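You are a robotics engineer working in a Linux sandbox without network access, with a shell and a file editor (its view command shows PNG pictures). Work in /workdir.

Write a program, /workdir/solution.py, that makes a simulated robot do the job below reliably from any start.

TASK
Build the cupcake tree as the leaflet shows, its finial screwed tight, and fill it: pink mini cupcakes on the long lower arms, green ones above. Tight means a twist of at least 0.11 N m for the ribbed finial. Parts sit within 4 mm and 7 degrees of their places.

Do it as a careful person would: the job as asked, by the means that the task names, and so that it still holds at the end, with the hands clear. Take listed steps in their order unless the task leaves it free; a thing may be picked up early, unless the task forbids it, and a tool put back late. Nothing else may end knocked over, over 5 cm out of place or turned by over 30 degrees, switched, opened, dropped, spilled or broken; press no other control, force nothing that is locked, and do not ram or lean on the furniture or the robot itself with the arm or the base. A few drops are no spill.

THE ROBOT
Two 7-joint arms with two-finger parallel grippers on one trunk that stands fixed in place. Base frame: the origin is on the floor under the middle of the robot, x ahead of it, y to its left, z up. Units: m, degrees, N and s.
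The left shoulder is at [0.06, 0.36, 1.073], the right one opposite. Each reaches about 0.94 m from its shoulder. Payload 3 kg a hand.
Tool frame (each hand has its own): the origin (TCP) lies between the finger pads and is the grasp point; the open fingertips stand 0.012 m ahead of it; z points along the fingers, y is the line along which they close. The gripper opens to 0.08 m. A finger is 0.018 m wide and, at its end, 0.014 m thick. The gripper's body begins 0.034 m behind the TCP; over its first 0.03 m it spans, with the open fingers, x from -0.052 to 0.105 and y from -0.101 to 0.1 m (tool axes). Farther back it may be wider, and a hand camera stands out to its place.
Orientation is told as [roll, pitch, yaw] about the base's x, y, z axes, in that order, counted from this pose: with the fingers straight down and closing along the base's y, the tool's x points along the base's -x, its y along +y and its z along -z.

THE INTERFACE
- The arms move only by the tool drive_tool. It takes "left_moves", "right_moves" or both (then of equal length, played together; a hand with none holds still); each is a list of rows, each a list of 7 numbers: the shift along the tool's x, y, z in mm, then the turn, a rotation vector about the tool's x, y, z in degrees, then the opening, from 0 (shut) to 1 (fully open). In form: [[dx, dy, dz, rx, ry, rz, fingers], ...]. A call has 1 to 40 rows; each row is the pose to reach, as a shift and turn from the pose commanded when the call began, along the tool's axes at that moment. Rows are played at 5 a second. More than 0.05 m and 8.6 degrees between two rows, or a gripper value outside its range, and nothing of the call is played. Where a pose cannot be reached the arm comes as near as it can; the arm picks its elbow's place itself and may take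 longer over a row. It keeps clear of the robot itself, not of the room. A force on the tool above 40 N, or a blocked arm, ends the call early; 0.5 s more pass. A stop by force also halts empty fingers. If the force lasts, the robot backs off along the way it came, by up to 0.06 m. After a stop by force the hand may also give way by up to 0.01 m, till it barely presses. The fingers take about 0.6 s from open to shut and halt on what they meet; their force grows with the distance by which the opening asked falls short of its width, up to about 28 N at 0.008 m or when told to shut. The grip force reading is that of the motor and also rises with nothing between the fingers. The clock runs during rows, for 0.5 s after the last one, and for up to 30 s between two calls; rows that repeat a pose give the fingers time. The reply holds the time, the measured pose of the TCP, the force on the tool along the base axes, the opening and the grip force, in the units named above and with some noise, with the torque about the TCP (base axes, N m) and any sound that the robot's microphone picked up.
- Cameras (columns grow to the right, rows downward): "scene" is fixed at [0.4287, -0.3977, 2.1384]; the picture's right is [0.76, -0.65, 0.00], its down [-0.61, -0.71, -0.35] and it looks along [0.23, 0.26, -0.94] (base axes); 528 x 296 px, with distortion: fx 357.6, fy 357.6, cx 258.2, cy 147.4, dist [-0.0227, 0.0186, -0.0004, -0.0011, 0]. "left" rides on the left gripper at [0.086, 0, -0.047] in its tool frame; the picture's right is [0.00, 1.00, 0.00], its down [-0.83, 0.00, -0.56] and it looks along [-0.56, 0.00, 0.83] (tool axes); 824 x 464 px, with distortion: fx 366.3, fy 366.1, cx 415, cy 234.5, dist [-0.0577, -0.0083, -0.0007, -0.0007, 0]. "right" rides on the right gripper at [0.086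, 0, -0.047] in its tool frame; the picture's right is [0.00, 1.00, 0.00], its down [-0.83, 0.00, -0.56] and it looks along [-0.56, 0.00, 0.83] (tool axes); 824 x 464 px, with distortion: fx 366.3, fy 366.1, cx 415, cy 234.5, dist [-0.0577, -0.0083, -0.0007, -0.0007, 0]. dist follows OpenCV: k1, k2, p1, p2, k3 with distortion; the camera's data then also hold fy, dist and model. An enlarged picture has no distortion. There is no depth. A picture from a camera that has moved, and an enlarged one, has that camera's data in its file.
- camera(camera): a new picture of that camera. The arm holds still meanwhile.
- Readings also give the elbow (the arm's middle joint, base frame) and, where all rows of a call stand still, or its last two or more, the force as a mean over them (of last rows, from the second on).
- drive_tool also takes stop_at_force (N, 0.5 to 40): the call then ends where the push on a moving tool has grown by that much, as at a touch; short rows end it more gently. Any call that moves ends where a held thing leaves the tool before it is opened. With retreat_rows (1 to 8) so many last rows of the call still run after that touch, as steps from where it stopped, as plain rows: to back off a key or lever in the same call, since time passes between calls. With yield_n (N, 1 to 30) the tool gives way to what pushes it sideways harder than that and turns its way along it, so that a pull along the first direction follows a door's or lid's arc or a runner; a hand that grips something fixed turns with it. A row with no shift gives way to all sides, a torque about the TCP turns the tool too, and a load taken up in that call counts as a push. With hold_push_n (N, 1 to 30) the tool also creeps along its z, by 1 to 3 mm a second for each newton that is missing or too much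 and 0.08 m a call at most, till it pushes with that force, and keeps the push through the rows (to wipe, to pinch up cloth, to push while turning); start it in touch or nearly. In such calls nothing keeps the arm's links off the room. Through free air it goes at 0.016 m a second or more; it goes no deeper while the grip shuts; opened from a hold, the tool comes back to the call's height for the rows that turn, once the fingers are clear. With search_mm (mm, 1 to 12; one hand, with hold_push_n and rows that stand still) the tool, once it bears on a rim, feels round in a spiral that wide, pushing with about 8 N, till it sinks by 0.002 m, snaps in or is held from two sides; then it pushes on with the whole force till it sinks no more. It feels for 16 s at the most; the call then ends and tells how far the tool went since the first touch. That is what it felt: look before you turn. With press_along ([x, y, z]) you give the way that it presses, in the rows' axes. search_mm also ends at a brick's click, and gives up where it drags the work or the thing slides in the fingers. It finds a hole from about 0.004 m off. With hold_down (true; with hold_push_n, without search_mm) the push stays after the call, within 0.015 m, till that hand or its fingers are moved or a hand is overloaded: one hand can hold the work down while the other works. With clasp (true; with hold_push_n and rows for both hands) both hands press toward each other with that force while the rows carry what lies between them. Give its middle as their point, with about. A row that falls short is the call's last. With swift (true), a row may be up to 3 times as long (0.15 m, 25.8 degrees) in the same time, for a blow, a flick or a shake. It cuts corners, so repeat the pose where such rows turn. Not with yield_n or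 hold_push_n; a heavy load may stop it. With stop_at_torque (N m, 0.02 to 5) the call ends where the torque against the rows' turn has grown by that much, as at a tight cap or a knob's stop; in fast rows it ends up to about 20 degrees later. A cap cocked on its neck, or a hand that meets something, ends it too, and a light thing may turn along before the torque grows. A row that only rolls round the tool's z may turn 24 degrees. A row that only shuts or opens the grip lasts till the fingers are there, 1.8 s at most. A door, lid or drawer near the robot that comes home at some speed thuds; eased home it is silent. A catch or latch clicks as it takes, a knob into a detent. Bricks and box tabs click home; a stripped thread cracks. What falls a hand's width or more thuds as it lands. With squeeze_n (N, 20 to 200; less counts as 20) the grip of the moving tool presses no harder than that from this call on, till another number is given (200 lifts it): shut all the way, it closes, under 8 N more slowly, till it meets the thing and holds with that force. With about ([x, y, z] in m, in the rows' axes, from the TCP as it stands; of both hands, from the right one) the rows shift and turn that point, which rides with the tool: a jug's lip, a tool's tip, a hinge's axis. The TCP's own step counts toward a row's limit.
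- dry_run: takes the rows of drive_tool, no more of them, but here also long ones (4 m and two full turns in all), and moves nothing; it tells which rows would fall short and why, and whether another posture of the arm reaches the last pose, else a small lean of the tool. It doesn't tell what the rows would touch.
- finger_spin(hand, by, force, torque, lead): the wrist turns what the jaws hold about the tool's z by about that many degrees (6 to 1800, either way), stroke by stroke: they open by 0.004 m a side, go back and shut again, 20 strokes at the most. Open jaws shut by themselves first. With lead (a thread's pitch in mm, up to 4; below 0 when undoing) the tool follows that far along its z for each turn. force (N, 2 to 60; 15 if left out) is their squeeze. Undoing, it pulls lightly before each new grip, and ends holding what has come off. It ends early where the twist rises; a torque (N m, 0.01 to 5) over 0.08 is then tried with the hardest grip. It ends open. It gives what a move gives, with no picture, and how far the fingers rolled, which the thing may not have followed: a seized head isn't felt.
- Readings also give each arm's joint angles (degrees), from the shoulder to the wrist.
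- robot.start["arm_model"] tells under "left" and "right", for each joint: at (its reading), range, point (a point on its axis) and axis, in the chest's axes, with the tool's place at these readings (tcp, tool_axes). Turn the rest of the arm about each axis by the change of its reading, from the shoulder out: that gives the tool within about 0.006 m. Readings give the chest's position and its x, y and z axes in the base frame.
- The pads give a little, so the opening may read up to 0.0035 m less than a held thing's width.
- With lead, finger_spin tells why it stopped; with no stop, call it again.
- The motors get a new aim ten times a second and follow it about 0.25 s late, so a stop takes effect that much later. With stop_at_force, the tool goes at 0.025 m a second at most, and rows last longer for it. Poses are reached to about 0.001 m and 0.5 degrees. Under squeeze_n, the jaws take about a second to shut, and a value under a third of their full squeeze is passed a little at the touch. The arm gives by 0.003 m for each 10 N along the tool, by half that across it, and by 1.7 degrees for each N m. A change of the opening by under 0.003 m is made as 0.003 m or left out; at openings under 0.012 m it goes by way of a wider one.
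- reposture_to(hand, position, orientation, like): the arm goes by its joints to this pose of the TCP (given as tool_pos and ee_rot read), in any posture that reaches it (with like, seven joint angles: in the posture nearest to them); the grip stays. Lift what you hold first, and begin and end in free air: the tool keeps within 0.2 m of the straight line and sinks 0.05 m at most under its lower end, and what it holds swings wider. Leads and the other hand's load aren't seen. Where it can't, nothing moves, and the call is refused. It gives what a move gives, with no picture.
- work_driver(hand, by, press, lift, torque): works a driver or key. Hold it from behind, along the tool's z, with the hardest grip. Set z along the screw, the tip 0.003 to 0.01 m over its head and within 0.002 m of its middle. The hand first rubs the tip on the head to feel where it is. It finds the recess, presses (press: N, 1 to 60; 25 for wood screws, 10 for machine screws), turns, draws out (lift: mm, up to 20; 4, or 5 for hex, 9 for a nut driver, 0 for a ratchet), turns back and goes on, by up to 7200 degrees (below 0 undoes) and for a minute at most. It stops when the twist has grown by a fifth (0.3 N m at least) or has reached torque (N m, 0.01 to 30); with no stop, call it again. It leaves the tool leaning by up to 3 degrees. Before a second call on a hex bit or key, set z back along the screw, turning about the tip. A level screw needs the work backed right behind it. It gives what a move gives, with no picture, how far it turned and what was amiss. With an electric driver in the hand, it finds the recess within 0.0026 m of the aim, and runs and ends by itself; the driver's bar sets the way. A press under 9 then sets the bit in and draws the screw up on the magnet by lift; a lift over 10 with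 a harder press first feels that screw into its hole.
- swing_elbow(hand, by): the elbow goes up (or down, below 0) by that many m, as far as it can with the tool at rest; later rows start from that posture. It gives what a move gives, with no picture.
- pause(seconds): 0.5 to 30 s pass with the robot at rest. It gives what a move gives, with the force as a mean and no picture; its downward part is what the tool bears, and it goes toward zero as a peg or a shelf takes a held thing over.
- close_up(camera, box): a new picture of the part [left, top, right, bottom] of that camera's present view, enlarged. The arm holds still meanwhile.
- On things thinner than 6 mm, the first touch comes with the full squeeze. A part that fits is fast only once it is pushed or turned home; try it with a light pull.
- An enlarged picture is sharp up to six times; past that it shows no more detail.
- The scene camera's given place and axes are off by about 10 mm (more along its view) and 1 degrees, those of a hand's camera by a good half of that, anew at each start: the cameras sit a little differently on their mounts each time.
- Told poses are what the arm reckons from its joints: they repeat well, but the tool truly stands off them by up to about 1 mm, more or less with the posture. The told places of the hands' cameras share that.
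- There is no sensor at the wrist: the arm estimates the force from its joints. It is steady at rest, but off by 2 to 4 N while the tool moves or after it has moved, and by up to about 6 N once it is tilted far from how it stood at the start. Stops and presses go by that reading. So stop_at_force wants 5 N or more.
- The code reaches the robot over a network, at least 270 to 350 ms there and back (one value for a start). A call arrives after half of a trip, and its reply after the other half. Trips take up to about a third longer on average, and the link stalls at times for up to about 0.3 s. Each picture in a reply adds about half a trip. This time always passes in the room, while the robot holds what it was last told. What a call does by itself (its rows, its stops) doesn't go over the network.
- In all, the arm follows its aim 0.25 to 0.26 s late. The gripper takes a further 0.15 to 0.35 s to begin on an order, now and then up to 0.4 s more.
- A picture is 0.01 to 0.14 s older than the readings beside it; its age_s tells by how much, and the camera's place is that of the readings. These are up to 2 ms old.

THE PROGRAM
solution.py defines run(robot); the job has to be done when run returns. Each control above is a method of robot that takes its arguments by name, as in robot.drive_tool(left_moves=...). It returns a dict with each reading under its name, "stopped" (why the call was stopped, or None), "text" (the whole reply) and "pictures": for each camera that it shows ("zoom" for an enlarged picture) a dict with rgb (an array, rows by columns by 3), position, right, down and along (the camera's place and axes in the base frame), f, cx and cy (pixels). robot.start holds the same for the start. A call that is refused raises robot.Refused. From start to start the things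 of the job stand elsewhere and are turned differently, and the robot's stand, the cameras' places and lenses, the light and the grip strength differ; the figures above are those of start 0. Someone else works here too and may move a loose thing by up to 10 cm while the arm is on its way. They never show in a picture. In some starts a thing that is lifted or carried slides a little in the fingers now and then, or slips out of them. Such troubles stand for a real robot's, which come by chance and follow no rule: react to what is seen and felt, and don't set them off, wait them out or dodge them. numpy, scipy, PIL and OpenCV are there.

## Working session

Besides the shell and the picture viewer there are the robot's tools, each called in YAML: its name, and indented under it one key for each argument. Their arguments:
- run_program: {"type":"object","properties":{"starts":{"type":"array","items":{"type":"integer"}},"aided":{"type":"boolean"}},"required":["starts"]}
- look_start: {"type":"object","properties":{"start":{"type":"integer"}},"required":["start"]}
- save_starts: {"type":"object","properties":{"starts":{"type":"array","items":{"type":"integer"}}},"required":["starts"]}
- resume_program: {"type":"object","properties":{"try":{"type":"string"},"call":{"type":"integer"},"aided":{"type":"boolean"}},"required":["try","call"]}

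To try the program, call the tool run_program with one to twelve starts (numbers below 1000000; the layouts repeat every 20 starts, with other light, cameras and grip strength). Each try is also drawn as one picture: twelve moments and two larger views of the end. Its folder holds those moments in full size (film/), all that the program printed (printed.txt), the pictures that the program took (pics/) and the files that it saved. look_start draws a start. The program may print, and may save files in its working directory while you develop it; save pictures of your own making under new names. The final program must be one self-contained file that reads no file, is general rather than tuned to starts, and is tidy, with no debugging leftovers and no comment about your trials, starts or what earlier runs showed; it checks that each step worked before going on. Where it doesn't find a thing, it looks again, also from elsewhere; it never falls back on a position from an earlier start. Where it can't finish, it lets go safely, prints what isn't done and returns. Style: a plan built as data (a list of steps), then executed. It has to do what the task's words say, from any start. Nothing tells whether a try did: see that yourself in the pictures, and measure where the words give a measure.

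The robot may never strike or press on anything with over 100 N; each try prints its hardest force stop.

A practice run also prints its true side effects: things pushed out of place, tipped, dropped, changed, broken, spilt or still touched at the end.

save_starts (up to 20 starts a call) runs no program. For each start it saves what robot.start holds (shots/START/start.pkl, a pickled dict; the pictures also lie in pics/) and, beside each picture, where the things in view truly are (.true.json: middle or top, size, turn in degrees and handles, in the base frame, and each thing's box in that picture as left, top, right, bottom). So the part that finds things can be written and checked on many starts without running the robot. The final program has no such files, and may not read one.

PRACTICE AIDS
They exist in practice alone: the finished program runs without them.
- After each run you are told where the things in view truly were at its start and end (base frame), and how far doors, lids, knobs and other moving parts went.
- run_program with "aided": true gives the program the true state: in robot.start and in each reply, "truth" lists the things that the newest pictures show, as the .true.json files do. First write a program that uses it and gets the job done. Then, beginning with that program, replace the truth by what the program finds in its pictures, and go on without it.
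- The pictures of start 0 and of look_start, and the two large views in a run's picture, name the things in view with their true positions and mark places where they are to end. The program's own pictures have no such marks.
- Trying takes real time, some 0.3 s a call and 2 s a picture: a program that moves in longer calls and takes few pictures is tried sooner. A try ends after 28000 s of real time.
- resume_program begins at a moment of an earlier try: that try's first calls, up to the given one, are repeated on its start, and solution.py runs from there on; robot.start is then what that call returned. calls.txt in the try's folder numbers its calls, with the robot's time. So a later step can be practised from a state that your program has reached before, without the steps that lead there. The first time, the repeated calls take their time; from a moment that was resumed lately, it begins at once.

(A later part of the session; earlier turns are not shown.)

View /workdir/pics/g1.png

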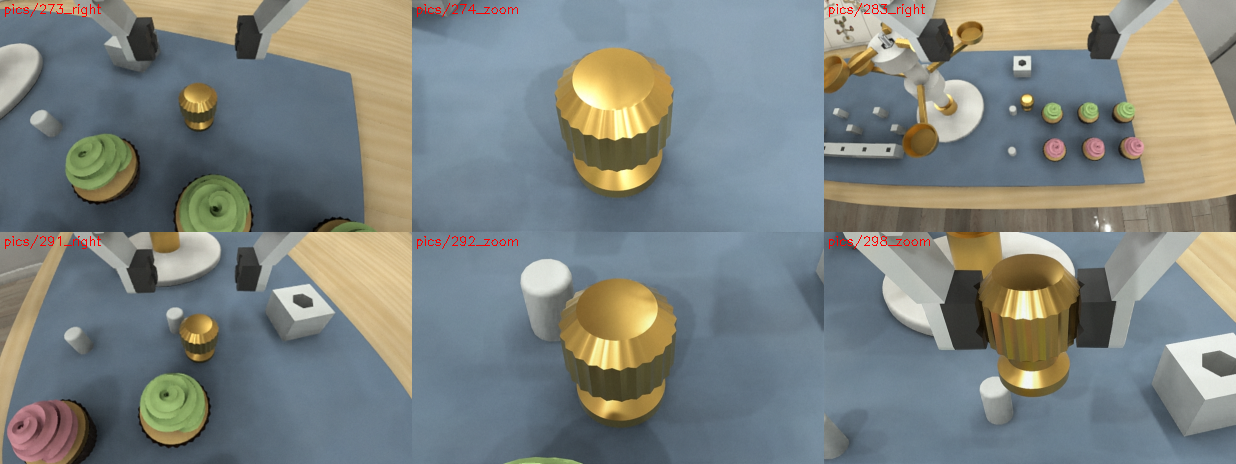

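```bash
cd /workdir; wc -l src/*.py; cat src/a_shapes.py src/b_vision.py
```

```text
  333 src/a_shapes.py
  309 src/b_vision.py
  152 src/c_hand.py
  233 src/d_room.py
  384 src/e_job.py
 1411 total
"""Builds the cupcake tree, screws its finial tight and fills it with cupcakes.

Parts are found by fitting their edges and colours to the pictures of the hand cameras, which are
calibrated first. Hands, grips and routes are chosen for reach and clearance. PLAN lists the steps.

Poses are 4x4 matrices in the base frame. A hand's frame has its origin at the TCP, z from the
fingers up to the wrist, y along the jaws' travel and the camera on the side of -x.
"""
from copy import copy
from dataclasses import dataclass
from itertools import dropwhile, permutations, product
from typing import NamedTuple

import cv2
import numpy as np
from numpy.linalg import inv, norm
from scipy.optimize import least_squares
from scipy.spatial import ConvexHull, cKDTree
from scipy.spatial.transform import Rotation

MM, DEGREE = 0.001, np.pi / 180
UP = np.array([0.0, 0.0, 1.0])


class Trouble(Exception):
    """Something did not turn out as planned."""


class Missing(Trouble):
    def __init__(self, part):
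        super().__init__(f"a {part.kind.name} is not where it should be")
        self.part = part


# ---------------------------------------------------------------- poses

def frame(x=0.0, y=0.0, z=0.0, yaw=0.0, pitch=0.0):
    c, s, cp, sp = (f(a * DEGREE) for a in (yaw, pitch) for f in (np.cos, np.sin))
    return np.array([[c * cp, -s, c * sp, x], [s * cp, c, s * sp, y], [-sp, 0, cp, z], [0, 0, 0, 1]])


def motion(steps):
    """The poses for rows of a shift and a rotation vector."""
    steps = np.asarray(steps, float)
    poses = np.zeros(steps.shape[:-1] + (4, 4))
    poses[..., :3, :3] = Rotation.from_rotvec(steps[..., 3:]).as_matrix()
    poses[..., :3, 3], poses[..., 3, 3] = steps[..., :3], 1
    return poses


def step_of(pose):
    return np.r_[pose[:3, 3], Rotation.from_matrix(pose[:3, :3]).as_rotvec()]


def spread(x, y, z, roll, pitch, yaw):
    """How far a pose may be off, from mm and degrees."""
    return np.array([x * MM, y * MM, z * MM, roll * DEGREE, pitch * DEGREE, yaw * DEGREE])


def turned(pose, vectors):
    return vectors @ np.swapaxes(pose[..., :3, :3], -1, -2)


def carried(pose, points):
    return turned(pose, points) + pose[..., None, :3, 3] if np.ndim(points) > 1 else (pose @ [*points, 1])[..., :3]


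def raised(poses, heights):
    lift = np.zeros_like(poses)
    lift[..., 2, 3] = 1
    return poses + np.multiply.outer(heights, lift)


def heading(poses):
    return np.arctan2(-poses[..., 0, 1], poses[..., 1, 1]) / DEGREE


def gap(pose, other):
    """How far two poses are apart; a degree counts as a millimetre."""
    return norm(step_of(inv(pose) @ other) / spread(1, 1, 1, 1, 1, 1)) * MM


def upright(pose, point=(0, 0, 0)):
    """The pose stood up straight about a point of it."""
    return frame(*carried(pose, point), yaw=heading(pose)) @ frame(*-np.array(point))


def wrapped(angle, period=360):
    return (angle + period / 2) % period - period / 2


def unit(vectors):
    return vectors / (norm(vectors, axis=-1, keepdims=True) + 1e-12)


# ---------------------------------------------------------------- the kit (shapes are given in mm)

# An edge point is a row: place, tangent, the normals of its two faces, and when it shows.
NEVER, OUTLINE, VALLEY, RIDGE = range(4)


def ring(radius, z, count=12, x=0, phase=0):
    angles = phase * DEGREE + np.linspace(0, 2 * np.pi, count, endpoint=False)
    return np.c_[x + radius * np.cos(angles), radius * np.sin(angles), np.full(count, z)]


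def hexagon(width, z):
    return ring(width / np.sqrt(3), z, 6, phase=30)


def edge_rows(places, tangents, normal, other_normal, shows):
    columns = np.broadcast_arrays(places * MM, unit(tangents), unit(normal), unit(other_normal))
    return np.c_[np.hstack(columns), np.full(len(places), shows)]


def lathe(*profile, x=0):
    """The rings of a round body from its profile of (radius, height, shows), from the top down."""
    rows = []
    for (r0, z0, _), (r, z, shows), (r1, z1, _) in zip(profile, profile[1:], profile[2:]):
        out = ring(1, 0, int(np.clip(3 * r, 16, 72)))
        rows.append(edge_rows(r * out + (x, 0, z), np.cross(UP, out), (z0 - z) * out + (r - r0) * UP,
                              (z - z1) * out + (r1 - r) * UP, shows))
    return np.vstack(rows)


def line(start, end, normal, other_normal, shows, spacing):
    shares = np.linspace(0.15, 0.85, max(3, int(norm(end - start) / spacing)))[:, None]
    return edge_rows(start + shares * (end - start), end - start, normal, other_normal, shows)


def solid(corners, shows, spacing):
    """The edges of the convex body with these corners."""
    hull = ConvexHull(corners)
    normals = hull.equations[:, :3]
    return np.vstack([line(*hull.points[np.delete(hull.simplices[i], k)], normals[i], normals[j], shows, spacing)
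                      for i, neighbours in enumerate(hull.neighbors) for k, j in enumerate(neighbours)
                      if i < j and normals[i] @ normals[j] < 0.999])


def block(xs, ys, zs):
    return np.array([(x, y, z) for x in xs for y in ys for z in zs], float)


def hole(corners):
    return np.vstack([line(a, b, UP, UP, RIDGE, 1.6) for a, b in zip(corners, np.roll(corners, 1, axis=0))])


def grips(point, yaws, pitches):
    return np.array([frame(*np.array(point) * MM, yaw, pitch) for pitch in pitches for yaw in yaws])


@dataclass(eq=False)
class Kind:
    name: str
    edges: np.ndarray
    colours: list       # (colour, whether it is there, points); the first is the one to look for
    mark: tuple         # the point that cameras aim at
    size: float         # the radius of a close-up
    symmetry: float     # the turn after which it fits its seat again
    grips: np.ndarray   # the hand's poses in the part's frame
    opening: float      # the jaws' width before gripping
    width: float        # and while they hold it
    rest: float = 0.0   # the origin's height over the mat, in the kit
    sunk: float = 0.0   # its lowest point that shows when it stands
    hover: float = 0.055  # the lift that frees it, and from where the hand sees it
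    soft: bool = False
    more_grips: np.ndarray = None  # a wider choice, for a part that has fallen or been moved
    holder: tuple = None  # the radius and height of what it stands on in the kit
    tilts: tuple = ()   # how it may be pitched when it has fallen
    certain: tuple = (0.35, 0.85)  # how well edges and colours must agree where it is searched for

    def __post_init__(self):
        self.mark = np.array(self.mark) * MM
        self.colours = [(colour, there, np.vstack(points) * MM) for colour, there, *points in self.colours]
        _, chosen = np.unique(np.round(self.edges[:, :3] / 0.007), axis=0, return_index=True)
        self.hull = self.edges[chosen, :3]

    def upsets(self, pose):
        """Guesses and spans for a part that may have turned or tipped, with its mark about where this pose has it."""
        if not self.tilts:
            return [(pose, spread(7, 7, 1, 0.3, 0.3, self.symmetry / 2))]
        standing = frame(*carried(pose, self.mark), heading(pose))
        return [(standing @ frame(pitch=tilt) @ frame(*-self.mark), spread(8, 8, 12, 12, 10, 8)) for tilt in self.tilts]

    def gripped(self, grip):
        """The kind as the camera sees it past the fingers that hold it."""
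        def shows(points):
            x, y, z = carried(inv(grip), points[:, :3]).T
            return (x < -0.009) | (z < -0.014) | (abs(y) < self.width / 2 - 0.002)

        seen = copy(self)
        seen.edges, seen.sunk = self.edges[shows(self.edges)], -np.inf
        seen.edges[:, :2] *= SQUEEZED if self.soft else 1
        seen.colours = [(colour, there, points[shows(points)]) for colour, there, points in self.colours
                        if shows(points).any()]
        return seen


AXIS = (0, 0, NEVER)
POCKET_RADIUS, HUB_HEIGHT, CUP_FLOOR = 21, 80, 11.2
SQUEEZED = 0.96  # how wide a soft part is between the jaws

FOOT = Kind(
    "foot",
    np.vstack([lathe((0, 40, NEVER), (19, 40, RIDGE), (19, 10, VALLEY), (75, 9, OUTLINE), (75, 0, OUTLINE), AXIS),
               hole(hexagon(16.6, 40))]),
    [("brass", True, ring(14, 40)), ("pale", True, ring(48, 10, 24), ring(68, 10, 24)),
     ("pale", False, ring(86, 5, 24))],
    mark=(0, 0, 40), size=0.03, symmetry=60, grips=grips((0, 0, 30), range(0, 360, 10), (0, -8, -14)),
    opening=0.06, width=0.037)

POST = Kind(
    "post",
    np.vstack([solid(np.vstack([hexagon(16, 34), hexagon(16, 185), hexagon(10, 192)]), RIDGE, 5),
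               solid(np.vstack([hexagon(16, 0), hexagon(16, 20)]), OUTLINE, 2),
               lathe((0, 34, NEVER), (14, 34, RIDGE), (14, 28, OUTLINE), (0, 28, NEVER)),
               lathe((0, 208, NEVER), (3, 208, OUTLINE), (4, 206.5, OUTLINE), (4, 192, NEVER))]),
    [("brass", True, ring(12, 33)), ("brass", False, ring(22, 30)), ("pale", True, ring(18, 25)),
     ("brass", False, block([0], [0], range(50, 150, 10)))],
    mark=(0, 0, 30), size=0.2, symmetry=60, grips=grips((0, 0, 182), range(30, 390, 60), (0, -8, -15)),
    opening=0.036, width=0.016, rest=0.004, sunk=0.028, holder=(22, 28), certain=(0.45, 0.5))

POCKETS = [frame(yaw=yaw) @ frame(x=POCKET_RADIUS) for yaw in (0, 120, 240)]
HUB = Kind(
    "hub",
    np.vstack([lathe((0, 80, NEVER), (29, 80, RIDGE), (29, 54, NEVER), (13, 40, NEVER), (13, 0, NEVER), AXIS),
               hole(hexagon(16.6, 80))]
              + [hole(carried(pocket, ring(8.4 / np.sqrt(2), 80, 4, phase=45))) for pocket in POCKETS]),
    [("pale", True, ring(14, 80), ring(27, 80)), ("pale", False, ring(38, 80, 24))],
    mark=(0, 0, 80), size=0.036, symmetry=120, grips=grips((0, 0, 79), range(0, 360, 5), (0,)),
    opening=0.074, width=0.0565, holder=(7, 22))


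def arm_kind(name, length, hold, leans, hover):
    """An arm: its origin is where the peg meets the bar, and the cup lies along x."""
    bar, peg = (solid(block((-4, end), (-4, 4), heights), OUTLINE, 2)
                for end, heights in ((length - 22, (0, 8)), (4, (-24, 0))))
    edges = np.vstack([
        lathe((0, CUP_FLOOR, NEVER), (17.5, CUP_FLOOR, VALLEY), (21.5, 20.3, RIDGE), (23.6, 20.3, RIDGE),
              (19.5, 8, NEVER), (0, 8, NEVER), x=length),
        bar[abs(bar[:, 3]) > 0.5], peg[abs(peg[:, 5]) > 0.5],
        *(line(*block([x], (-3.8, 3.8), [z]), np.array([-1, 0, -0.2]), facing * UP, shows, 0.6)
          for x, z, facing, shows in ((length - 20.3, 8, 1, VALLEY), (-3.8, 7.8, 1, RIDGE), (-4, 0.2, 1, VALLEY),
                                      (-3.8, -23.8, -1, RIDGE)))])
    along = range(2, length - 26, 3)
    colours = [("brass", True, ring(8, 15, x=length), ring(19, 19, x=length)),
               ("brass", False, ring(31, 20, x=length, phase=15)), ("brass", False, block((-15, -19, -23), [0], [6])),
               ("brass", True, block(along, [0], [6])), ("brass", True, block(along[:4], [0], [6])),
               ("brass", False, block(along[:5], (-11, 11), [6]))]
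    return Kind(name, edges, colours, mark=(length, 0, 20.3), size=0.035, symmetry=360,
                grips=np.r_[grips(hold, [0], leans), grips(hold, [180], -np.array(leans))],
                more_grips=grips(np.subtract(hold, (0, 0, 2)), (0, 180), range(-35, 36, 5)),
                opening=0.018, width=0.0072, rest=0.03, hover=hover, tilts=(8, 22, 36, 50),
                certain=(0.48, 0.85))


LONG_ARM = arm_kind("long arm", 90, (48, 0, 12.5), (0, 5), hover=0.055)
SHORT_ARM = arm_kind("short arm", 50, (13.5, 0, 14.5), (0, -10), hover=0.08)

FINIAL = Kind(
    "finial",
    lathe((0, 36.5, NEVER), (10, 36.5, RIDGE), (14.6, 30.5, RIDGE), (14.6, 16, OUTLINE), (9, 12, NEVER),
          (9, 8, NEVER), (13, 4.3, OUTLINE), (13, 0, OUTLINE), AXIS),
    [("brass", True, ring(5, 36), ring(11, 30), ring(9, 16)), ("brass", False, ring(24, 24))],
    mark=(0, 0, 22), size=0.026, symmetry=15, grips=grips((0, 0, 27), range(0, 360, 15), (0,)),
    more_grips=grips((0, 0, 25), range(0, 360, 15), range(-30, 31, 10)), opening=0.046, width=0.028)


def cupcake_kind(colour):
    paper = solid(np.vstack([ring(22.6, 22.3, 36), ring(16.3, 0, 36)]), OUTLINE, 2)
    edges = np.vstack([lathe((0, 49, NEVER), (4, 49, NEVER), (8, 43, NEVER), (21, 23.5, VALLEY), (22.6, 23.5, NEVER),
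                             (16.3, 0, OUTLINE), AXIS),
                       lathe((22.4, 30, NEVER), (22.4, 22.3, VALLEY), (0, 16, NEVER)),
                       lathe(AXIS, (14, 39, NEVER), AXIS), paper[abs(paper[:, 5]) > 0.5]])
    colours = [(colour, True, ring(5, 42), ring(13, 31)), (colour, False, ring(26, 30))]
    return Kind(colour + " cupcake", edges, colours, mark=(0, 0, 24), size=0.032, symmetry=5,
                grips=grips((0, 0, 24.5), range(0, 360, 5), (0, 8, -8, 15)), opening=0.056, width=0.043, soft=True,
                more_grips=grips((0, 0, 25.5), range(0, 360, 10), range(-24, 25, 8)))


PINK, GREEN = cupcake_kind("pink"), cupcake_kind("green")


class Step(NamedTuple):
    """Parts of one kind go onto the parts that an earlier step has placed."""
    name: str
    kind: Kind
    base: str           # the earlier step
    seats: list         # the parts' poses in the frame of each base
    depth: float        # the way down from the first touch to the seat
    stop: float = 0.0   # where the hand stops on that way; from there the part slides or is screwed down
    screw: bool = False


POCKET_SEATS = [frame(yaw=yaw) @ frame(POCKET_RADIUS * MM, 0, HUB_HEIGHT * MM) for yaw in (0, 120, 240)]
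PLAN = [
    Step("foot", FOOT, None, [frame()], depth=0.002),
    Step("post", POST, "foot", [frame(z=0.012)], depth=0.028),
    Step("lower hub", HUB, "post", [frame(z=0.034)], depth=0.174, stop=0.068),
    Step("long arms", LONG_ARM, "lower hub", POCKET_SEATS, depth=0.024),
    Step("upper hub", HUB, "lower hub", [frame(z=HUB_HEIGHT * MM, yaw=60)], depth=0.094),
    Step("short arms", SHORT_ARM, "upper hub", POCKET_SEATS, depth=0.024),
    Step("finial", FINIAL, "upper hub", [frame(z=HUB_HEIGHT * MM)], depth=0.014, stop=0.01, screw=True),
    Step("pink cupcakes", PINK, "long arms", [frame(0.09, 0, CUP_FLOOR * MM)], depth=0.01),
    Step("green cupcakes", GREEN, "short arms", [frame(0.05, 0, CUP_FLOOR * MM)], depth=0.01),
]
KIT = {FOOT: 1, HUB: 2, PINK: 3, GREEN: 3, LONG_ARM: 3, SHORT_ARM: 3, POST: 1, FINIAL: 1}
THREAD_PITCH_MM, FINIAL_TORQUE = 1.25, 0.18
APPROACH = 0.012  # how far over its first touch a part is carried


def lacking(kind, parts):
    return KIT[kind] - sum(part.kind is kind for part in parts)


@dataclass(eq=False)
class Part:
    kind: Kind
    pose: np.ndarray
    seat: tuple = None   # (the step's name, the seat's number) once it is on the tree

    @property
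    def mark(self):
        return carried(self.pose, self.kind.mark)

    @property
    def points(self):
        return carried(self.pose, self.kind.hull)

    def overlaps(self, other):
        return np.mean(cKDTree(other.points).query(self.points)[0] < 0.006) > 0.2
< truncated lines 339-359 >
... tint[:, 1] - tint[:, 0]
    return np.median(tint[blueness > np.quantile(blueness, 0.97) - 0.1], axis=0) - MAT_TINT


def told_pose(picture):
    pose = np.eye(4)
    pose[:3, :3] = Rotation.from_matrix(np.c_[picture["right"], picture["down"], picture["along"]]).as_matrix()
    pose[:3, 3] = picture["position"]
    return pose


class Lens:
    def __init__(self, picture, pose):
        self.pose = pose
        self.size = np.array(picture["rgb"].shape[1::-1])
        self.focal = np.array([picture["f"], picture.get("fy") or picture["f"]])
        self.middle = np.array([picture["cx"], picture["cy"]])
        self.dist = np.zeros(5) if picture.get("dist") is None else np.array(picture["dist"], float)

    def project(self, points):
        local = (points - self.pose[:3, 3]) @ self.pose[:3, :3]
        x, y = np.moveaxis(local[..., :2] / np.maximum(local[..., 2:], 0.005), -1, 0)
        k1, k2, p1, p2, k3 = self.dist
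        r2 = np.minimum(x * x + y * y, 2.5)
        gain = 1 + r2 * (k1 + r2 * (k2 + r2 * k3)) + 2 * (p1 * y + p2 * x)
        return np.stack([x * gain + p2 * r2, y * gain + p1 * r2], -1) * self.focal + self.middle

    def on_plane(self, pixels, heights):
        flat = (np.asarray(pixels, float) - self.middle) / self.focal
        flat = cv2.undistortPoints(flat[:, None], np.eye(3), self.dist)[:, 0]
        rays = turned(self.pose, np.c_[flat, np.ones(len(flat))])
        return self.pose[:3, 3] + rays * ((heights - self.pose[2, 3]) / np.minimum(rays[:, 2], -0.05))[:, None]

    def inside(self, pixels, border=3):
        return ((pixels > border) & (pixels < self.size - 1 - border)).all(-1)

    def scale(self, point):
        """Pixels to the metre at that point."""
        return self.focal[0] / max(0.02, (point - self.pose[:3, 3]) @ self.pose[:3, 2])

    def apart(self, pixels, point):
        """How far beside the point the pixels' rays pass."""
        return norm(pixels - self.project(point), axis=-1) / self.scale(point)


def evolve(rate, trials, random):
    """The best row of numbers that grows from these trials; rate takes trials and the round's number."""
    for level in range(8):
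        best = trials[np.argsort(-rate(trials, level))[:40]]
        one, two, three = best[random.integers(len(best), size=(3, 400))]
        trials = np.r_[best, one + 0.6 * (two - three) + random.normal(0, 0.12 * 0.6 ** level, one.shape)]
    return best[0]


class Fit(NamedTuple):
    pose: np.ndarray
    edges: float    # the share of the edge points in view that lie on an edge of the picture
    colours: float  # how well the colours agree, from 0 to 1

    @property
    def good(self):
        return self.edges > 0.35 and self.colours > 0.5


class View(Lens):
    """A picture in which parts are searched for and measured."""

    def __init__(self, picture, fix, white):
        self.told = told_pose(picture)
        super().__init__(picture, self.told @ fix)
        self.random = np.random.default_rng(0)
        self.image = cv2.GaussianBlur(picture["rgb"].astype(np.float32), (0, 0), 1.0)
        tint = tints(self.image) - white.astype(np.float32)
        nearest = np.argmin([(tint[..., 0] - red) ** 2 + (tint[..., 1] - blue) ** 2 for _, red, blue in PALETTE], 0)
        names = np.array([entry[0] for entry in PALETTE])
        self.masks = {name: (names == name)[nearest] for name in names}
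        dx, dy = (cv2.Sobel(self.image, -1, *order) / 8 for order in ((1, 0), (0, 1)))
        tensor = np.dstack([(dx * dx - dy * dy).sum(2), 2 * (dx * dy).sum(2)])
        tensor /= (dx * dx + dy * dy).sum(2, keepdims=True) + 16
        self.tensors = [cv2.GaussianBlur(tensor, (0, 0), BLUR_STEP ** level) for level in range(8)]

    def at(self, image, pixels):
        columns, rows = np.moveaxis(np.clip(pixels + 0.5, 0, self.size - 1).astype(int), -1, 0)
        return image[rows, columns]

    def colour_scores(self, kind, poses):
        """For each of the kind's colours, the share of its points that agree."""
        scores = []
        for colour, there, points in kind.colours:
            pixels = self.project(carried(poses, points))
            scores.append(np.where(self.inside(pixels), self.at(self.masks[colour], pixels) == there, 0.6).mean(-1))
        return 0.03 + 0.97 * np.array(scores)

    def showing(self, edges, pose):
        """The edge points that the camera can see."""
        sight = carried(inv(pose), self.pose[:3, 3]) - edges[:, :3]
        one, other = ((sight * edges[:, k:k + 3]).sum(1) > 0 for k in (6, 9))
        return edges[np.choose(edges[:, 12].astype(int), [one & ~one, one ^ other, one & other, one | other])]

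    def trace(self, edges, poses):
        """Where the edge points fall in the picture, and the directions across them."""
        pixels = self.project(carried(poses, edges[:, :3]))
        along = unit(self.project(carried(poses, edges[:, :3] + 1e-4 * edges[:, 3:6])) - pixels)
        return pixels, along[..., ::-1] * (-1, 1)

    def edge_score(self, edges, poses, blur):
        pixels, across = self.trace(edges, poses)
        tensor = self.tensors[int(np.clip(np.log(blur) / np.log(BLUR_STEP), 0, len(self.tensors) - 1))]
        straight, slanted = np.moveaxis(self.at(tensor, pixels), -1, 0)
        x, y = np.moveaxis(across, -1, 0)
        strength = straight * (x * x - y * y) + 2 * slanted * x * y
        return (np.sqrt(np.maximum(strength, 0)) * self.inside(pixels)).mean(-1)

    def nearest_edges(self, pixels, across, reach):
        """The strongest edge within reach across each point, and its strength."""
        offsets = np.arange(-reach - 2, reach + 3)
        lines = pixels[:, None] + across[:, None] * offsets[:, None]
        profile = np.mean([cv2.remap(self.image, (lines + side * across[:, None, ::-1] * (-1, 1)).astype(np.float32),
                                     None, cv2.INTER_LINEAR, borderMode=cv2.BORDER_REPLICATE)
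                           for side in (-3, -1.5, 0, 1.5, 3)], axis=0)
        slope = norm(profile[:, 2:] - profile[:, :-2], axis=2) / 2
        before, here, after = slope[:, :-2], slope[:, 1:-1], slope[:, 2:]
        offsets = offsets[2:-2]
        peaks = here * (here >= before) * (here >= after)
        best = np.arange(len(pixels)), (peaks * np.exp(-2 * (offsets / reach) ** 2)).argmax(1)
        finer = 0.5 * (before - after)[best] / np.minimum((before + after - 2 * here)[best], -1e-6)
        strength = np.clip((peaks[best] - 1) / 3, 0, 1) * self.inside(pixels)
        return pixels + across * (offsets[best[1]] + np.clip(finer, -1, 1))[:, None], strength

    def locate(self, kind, guess, span, pivot=None):
        """Fits a part that lies within span of the guess, as counted in the pivot's frame."""
        pivot = guess @ frame(*kind.mark) if pivot is None else pivot
        edges = kind.edges[kind.edges[:, 2] >= kind.sunk - 1e-6]
        scale = self.scale(carried(guess, kind.mark))

        def posed(shares):
            return pivot @ motion(shares * span) @ (inv(pivot) @ guess)

        coarse = self.showing(edges, guess)
        coarse = coarse[self.inside(self.project(carried(guess, coarse[:, :3])), -20)]
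        if len(coarse) < 20:
            return Fit(guess, 0.0, 0.0)
        coarse = coarse[self.random.permutation(len(coarse))[:120]]

        def rate(trials, level):
            poses = posed(trials)
            scores = self.edge_score(coarse, poses, 0.2 * span[:3].max() * scale * 0.7 ** level)
            return scores * (0.5 + self.colour_scores(kind, poses).mean(0)) * (1 - 0.02 * (trials ** 2).sum(1))

        trials = self.random.uniform(-1, 1, (1200, 6)) * self.random.uniform(0.2, 1.2, (1200, 1))
        shares = evolve(rate, trials, self.random)
        for reach in (8, 6, 4, 3):
            visible = self.showing(edges, posed(shares))
            pixels, across = self.trace(visible, posed(shares))
            targets, strength = self.nearest_edges(pixels, across, reach)

            def misfit(trial):
                return ((self.project(carried(posed(trial), visible[:, :3])) - targets) * across).sum(1)

            def cost(trial):
                errors = misfit(trial) / (reach / 4)
                return np.r_[strength * np.sign(errors) * np.sqrt(np.log1p(errors ** 2)), 3 * trial]

            shares = least_squares(cost, shares, max_nfev=10).x
        on_edge = strength @ (abs(misfit(shares)) < max(1.0, 0.25 * MM * scale)) / max(30, self.inside(pixels).sum())
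        return Fit(posed(shares), on_edge, self.colour_scores(kind, posed(shares))[0])

    def best_fit(self, kind, attempts, pivot=None, lead=0.1):
        """The fit for the first guess and span, unless a later one is better by the lead."""
        best = self.locate(kind, *attempts[0], pivot)
        for guess, span in attempts[1:]:
            if not best.good or best.edges < 0.8:
                fit = self.locate(kind, guess, span, pivot)
                if fit.good and (not best.good or fit.edges > best.edges + lead):
                    best = fit
        return best

    def shows(self, part):
        """Whether the part is seen where it is thought to be."""
        fit = self.locate(part.kind, part.pose, spread(5, 5, 2, 1, 1, 5))
        return fit.good and fit.colours > 0.7 and norm(carried(fit.pose, part.kind.mark) - part.mark) < 0.005

    def without(self, parts):
        """The view with the colours of these parts blotted out."""
        blots = np.zeros(self.image.shape[:2], np.uint8)
        for part in parts:
            outline = cv2.convexHull(np.clip(self.project(part.points), -2000, 2000).astype(np.int32))
            cv2.polylines(cv2.fillConvexPoly(blots, outline, 1), [outline], True, 1, 4)
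        view = copy(self)
        view.masks = {colour: mask & (blots == 0) for colour, mask in self.masks.items()}
        return view

    def spots(self, colour, heights):
        """A random point at each height that has this colour in the picture."""
        pixels = np.argwhere(self.masks[colour])[:, ::-1]
        if not len(pixels):
            return np.zeros((0, 3))
        return self.on_plane(pixels[self.random.integers(len(pixels), size=len(heights))], heights)

    def search(self, kind, count, floor, floor_span, known=()):
        """Fits of about count parts that stand on the mat where no known part is seen."""
        colour, _, (key, *_) = kind.colours[0]
        heights = floor + kind.rest + key[2] + self.random.uniform(-floor_span, floor_span, 12000)
        places = self.without(known).spots(colour, heights)
        if not len(places):
            return []
        poses = self.scattered(places, 0) @ frame(*-key)
        marks = self.project(carried(poses, kind.mark))
        scores = self.colour_scores(kind, poses).prod(0) * self.inside(marks, 20)
        span = spread(7, 7, min(25, floor_span / MM), 0.5, 0.5, 8 if kind.symmetry == 360 else kind.symmetry / 2)
        fits = []
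        for _ in range(count + 6):
            if scores.max() < 0.01 or len(fits) > count + 1:
                break
            spot = carried(poses[scores.argmax()], kind.mark)
            scores[self.apart(marks, spot) < 0.025] = 0
            guesses = self.scattered(np.tile(spot, (2500, 1)), 0.003) @ frame(*-kind.mark)
            agreement = self.colour_scores(kind, guesses).prod(0)
            if agreement.max() > 0.2:
                fit = self.locate(kind, guesses[agreement.argmax()], span)
                fit = fit._replace(colours=self.colour_scores(kind, fit.pose).prod() ** 0.4)
                fits += [fit] if fit.edges > kind.certain[0] and fit.colours > kind.certain[1] else []
        return fits

    def scattered(self, places, scatter):
        """Upright poses about these places, turned at random."""
        steps = np.c_[places, np.zeros((len(places), 2)), self.random.uniform(-np.pi, np.pi, len(places))]
        steps[:, :2] += self.random.normal(0, scatter, (len(places), 2))
        return motion(steps)


def take_stock(views, floor, floor_span, known):
    """The standing parts of the kit that the views show besides the known ones."""
    def trust(fit, view):
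        mark = carried(fit.pose, kind.mark)
        return fit.edges * fit.colours ** 2 * view.scale(mark) / norm(view.pose[:3, 3] - mark)

    parts = list(known)
    for kind in KIT:
        sightings = [(fit, view) for view in views if lacking(kind, parts)
                     for fit in view.search(kind, lacking(kind, parts), floor, floor_span, parts)]
        for fit, view in sorted(sightings, key=lambda sighting: -trust(*sighting)):
            part = Part(kind, fit.pose)
            if lacking(kind, parts) and not any(view.apart(view.project(other.mark), part.mark) < 0.025
                                                or part.overlaps(other) for other in parts):
                parts.append(part)
    return parts[len(known):]


def find_fallen(views, kind, floor, known):
    """The part of this kind that lies askew, if the colours of all the views together show one."""
    views, random = [view.without(known) for view in views], np.random.default_rng(0)
    span = spread(15, 15, 15, 10, 25, 90)

    def posed(trials):
        steps = trials * span
        poses = motion(steps * (1, 1, 1, 0, 0, 0))
        poses[:, :3, :3] = Rotation.from_euler("xyz", steps[:, 3:]).as_matrix()
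        return poses @ frame(*-kind.mark)

    def rate(trials, _=0):
        poses = posed(trials)
        return np.mean([view.colour_scores(kind, poses).prod(0) for view in views], 0) / (1 + 0.1 * trials[:, 3] ** 2)

    places = np.vstack([view.spots(kind.colours[0][0], floor + random.uniform(0, 0.06, 2000)) for view in views])
    if not len(places):
        return []
    best = evolve(rate, np.c_[places / span[:3], random.uniform((-1, 0, -2), (1, 2.4, 2), (len(places), 3))], random)
    best = evolve(rate, best + random.uniform(-1, 1, (3000, 6)) * (1, 1, 1, 1, 1, 2), random)[None]
    return [Part(kind, pose) for pose in posed(best)[rate(best) > 0.25]]


def adjust_camera(sightings, part):
    """From the told poses of a camera and the part's poses in it: its fix, the part's pose and the misfit."""
    points = part.kind.hull[norm(part.kind.hull - part.kind.mark, axis=1) < 0.04]
    standing = upright(part.pose, part.kind.mark) @ frame(*part.kind.mark)

    def unpack(shares):
        return (motion(shares[:6] * spread(6, 6, 6, 0.6, 0.6, 0.6)),
                standing @ motion(shares[6:] * spread(20, 20, 20, 0.5, 0.5, 20)) @ frame(*-part.kind.mark))

    def misfit(shares):
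        fix, pose = unpack(shares)
        pairs = [(carried(inv(told @ fix) @ pose, points), carried(seen, points)) for told, seen in sightings]
        return np.ravel([here[:, :2] * there[:, 2:] / here[:, 2:] - there[:, :2] for here, there in pairs])

    weight = 1 / (0.1 * MM * np.sqrt(len(points)))
    shares = least_squares(lambda trial: np.r_[weight * misfit(trial), trial], np.zeros(12)).x
    return *unpack(shares), np.sqrt(np.mean(misfit(shares) ** 2))
```

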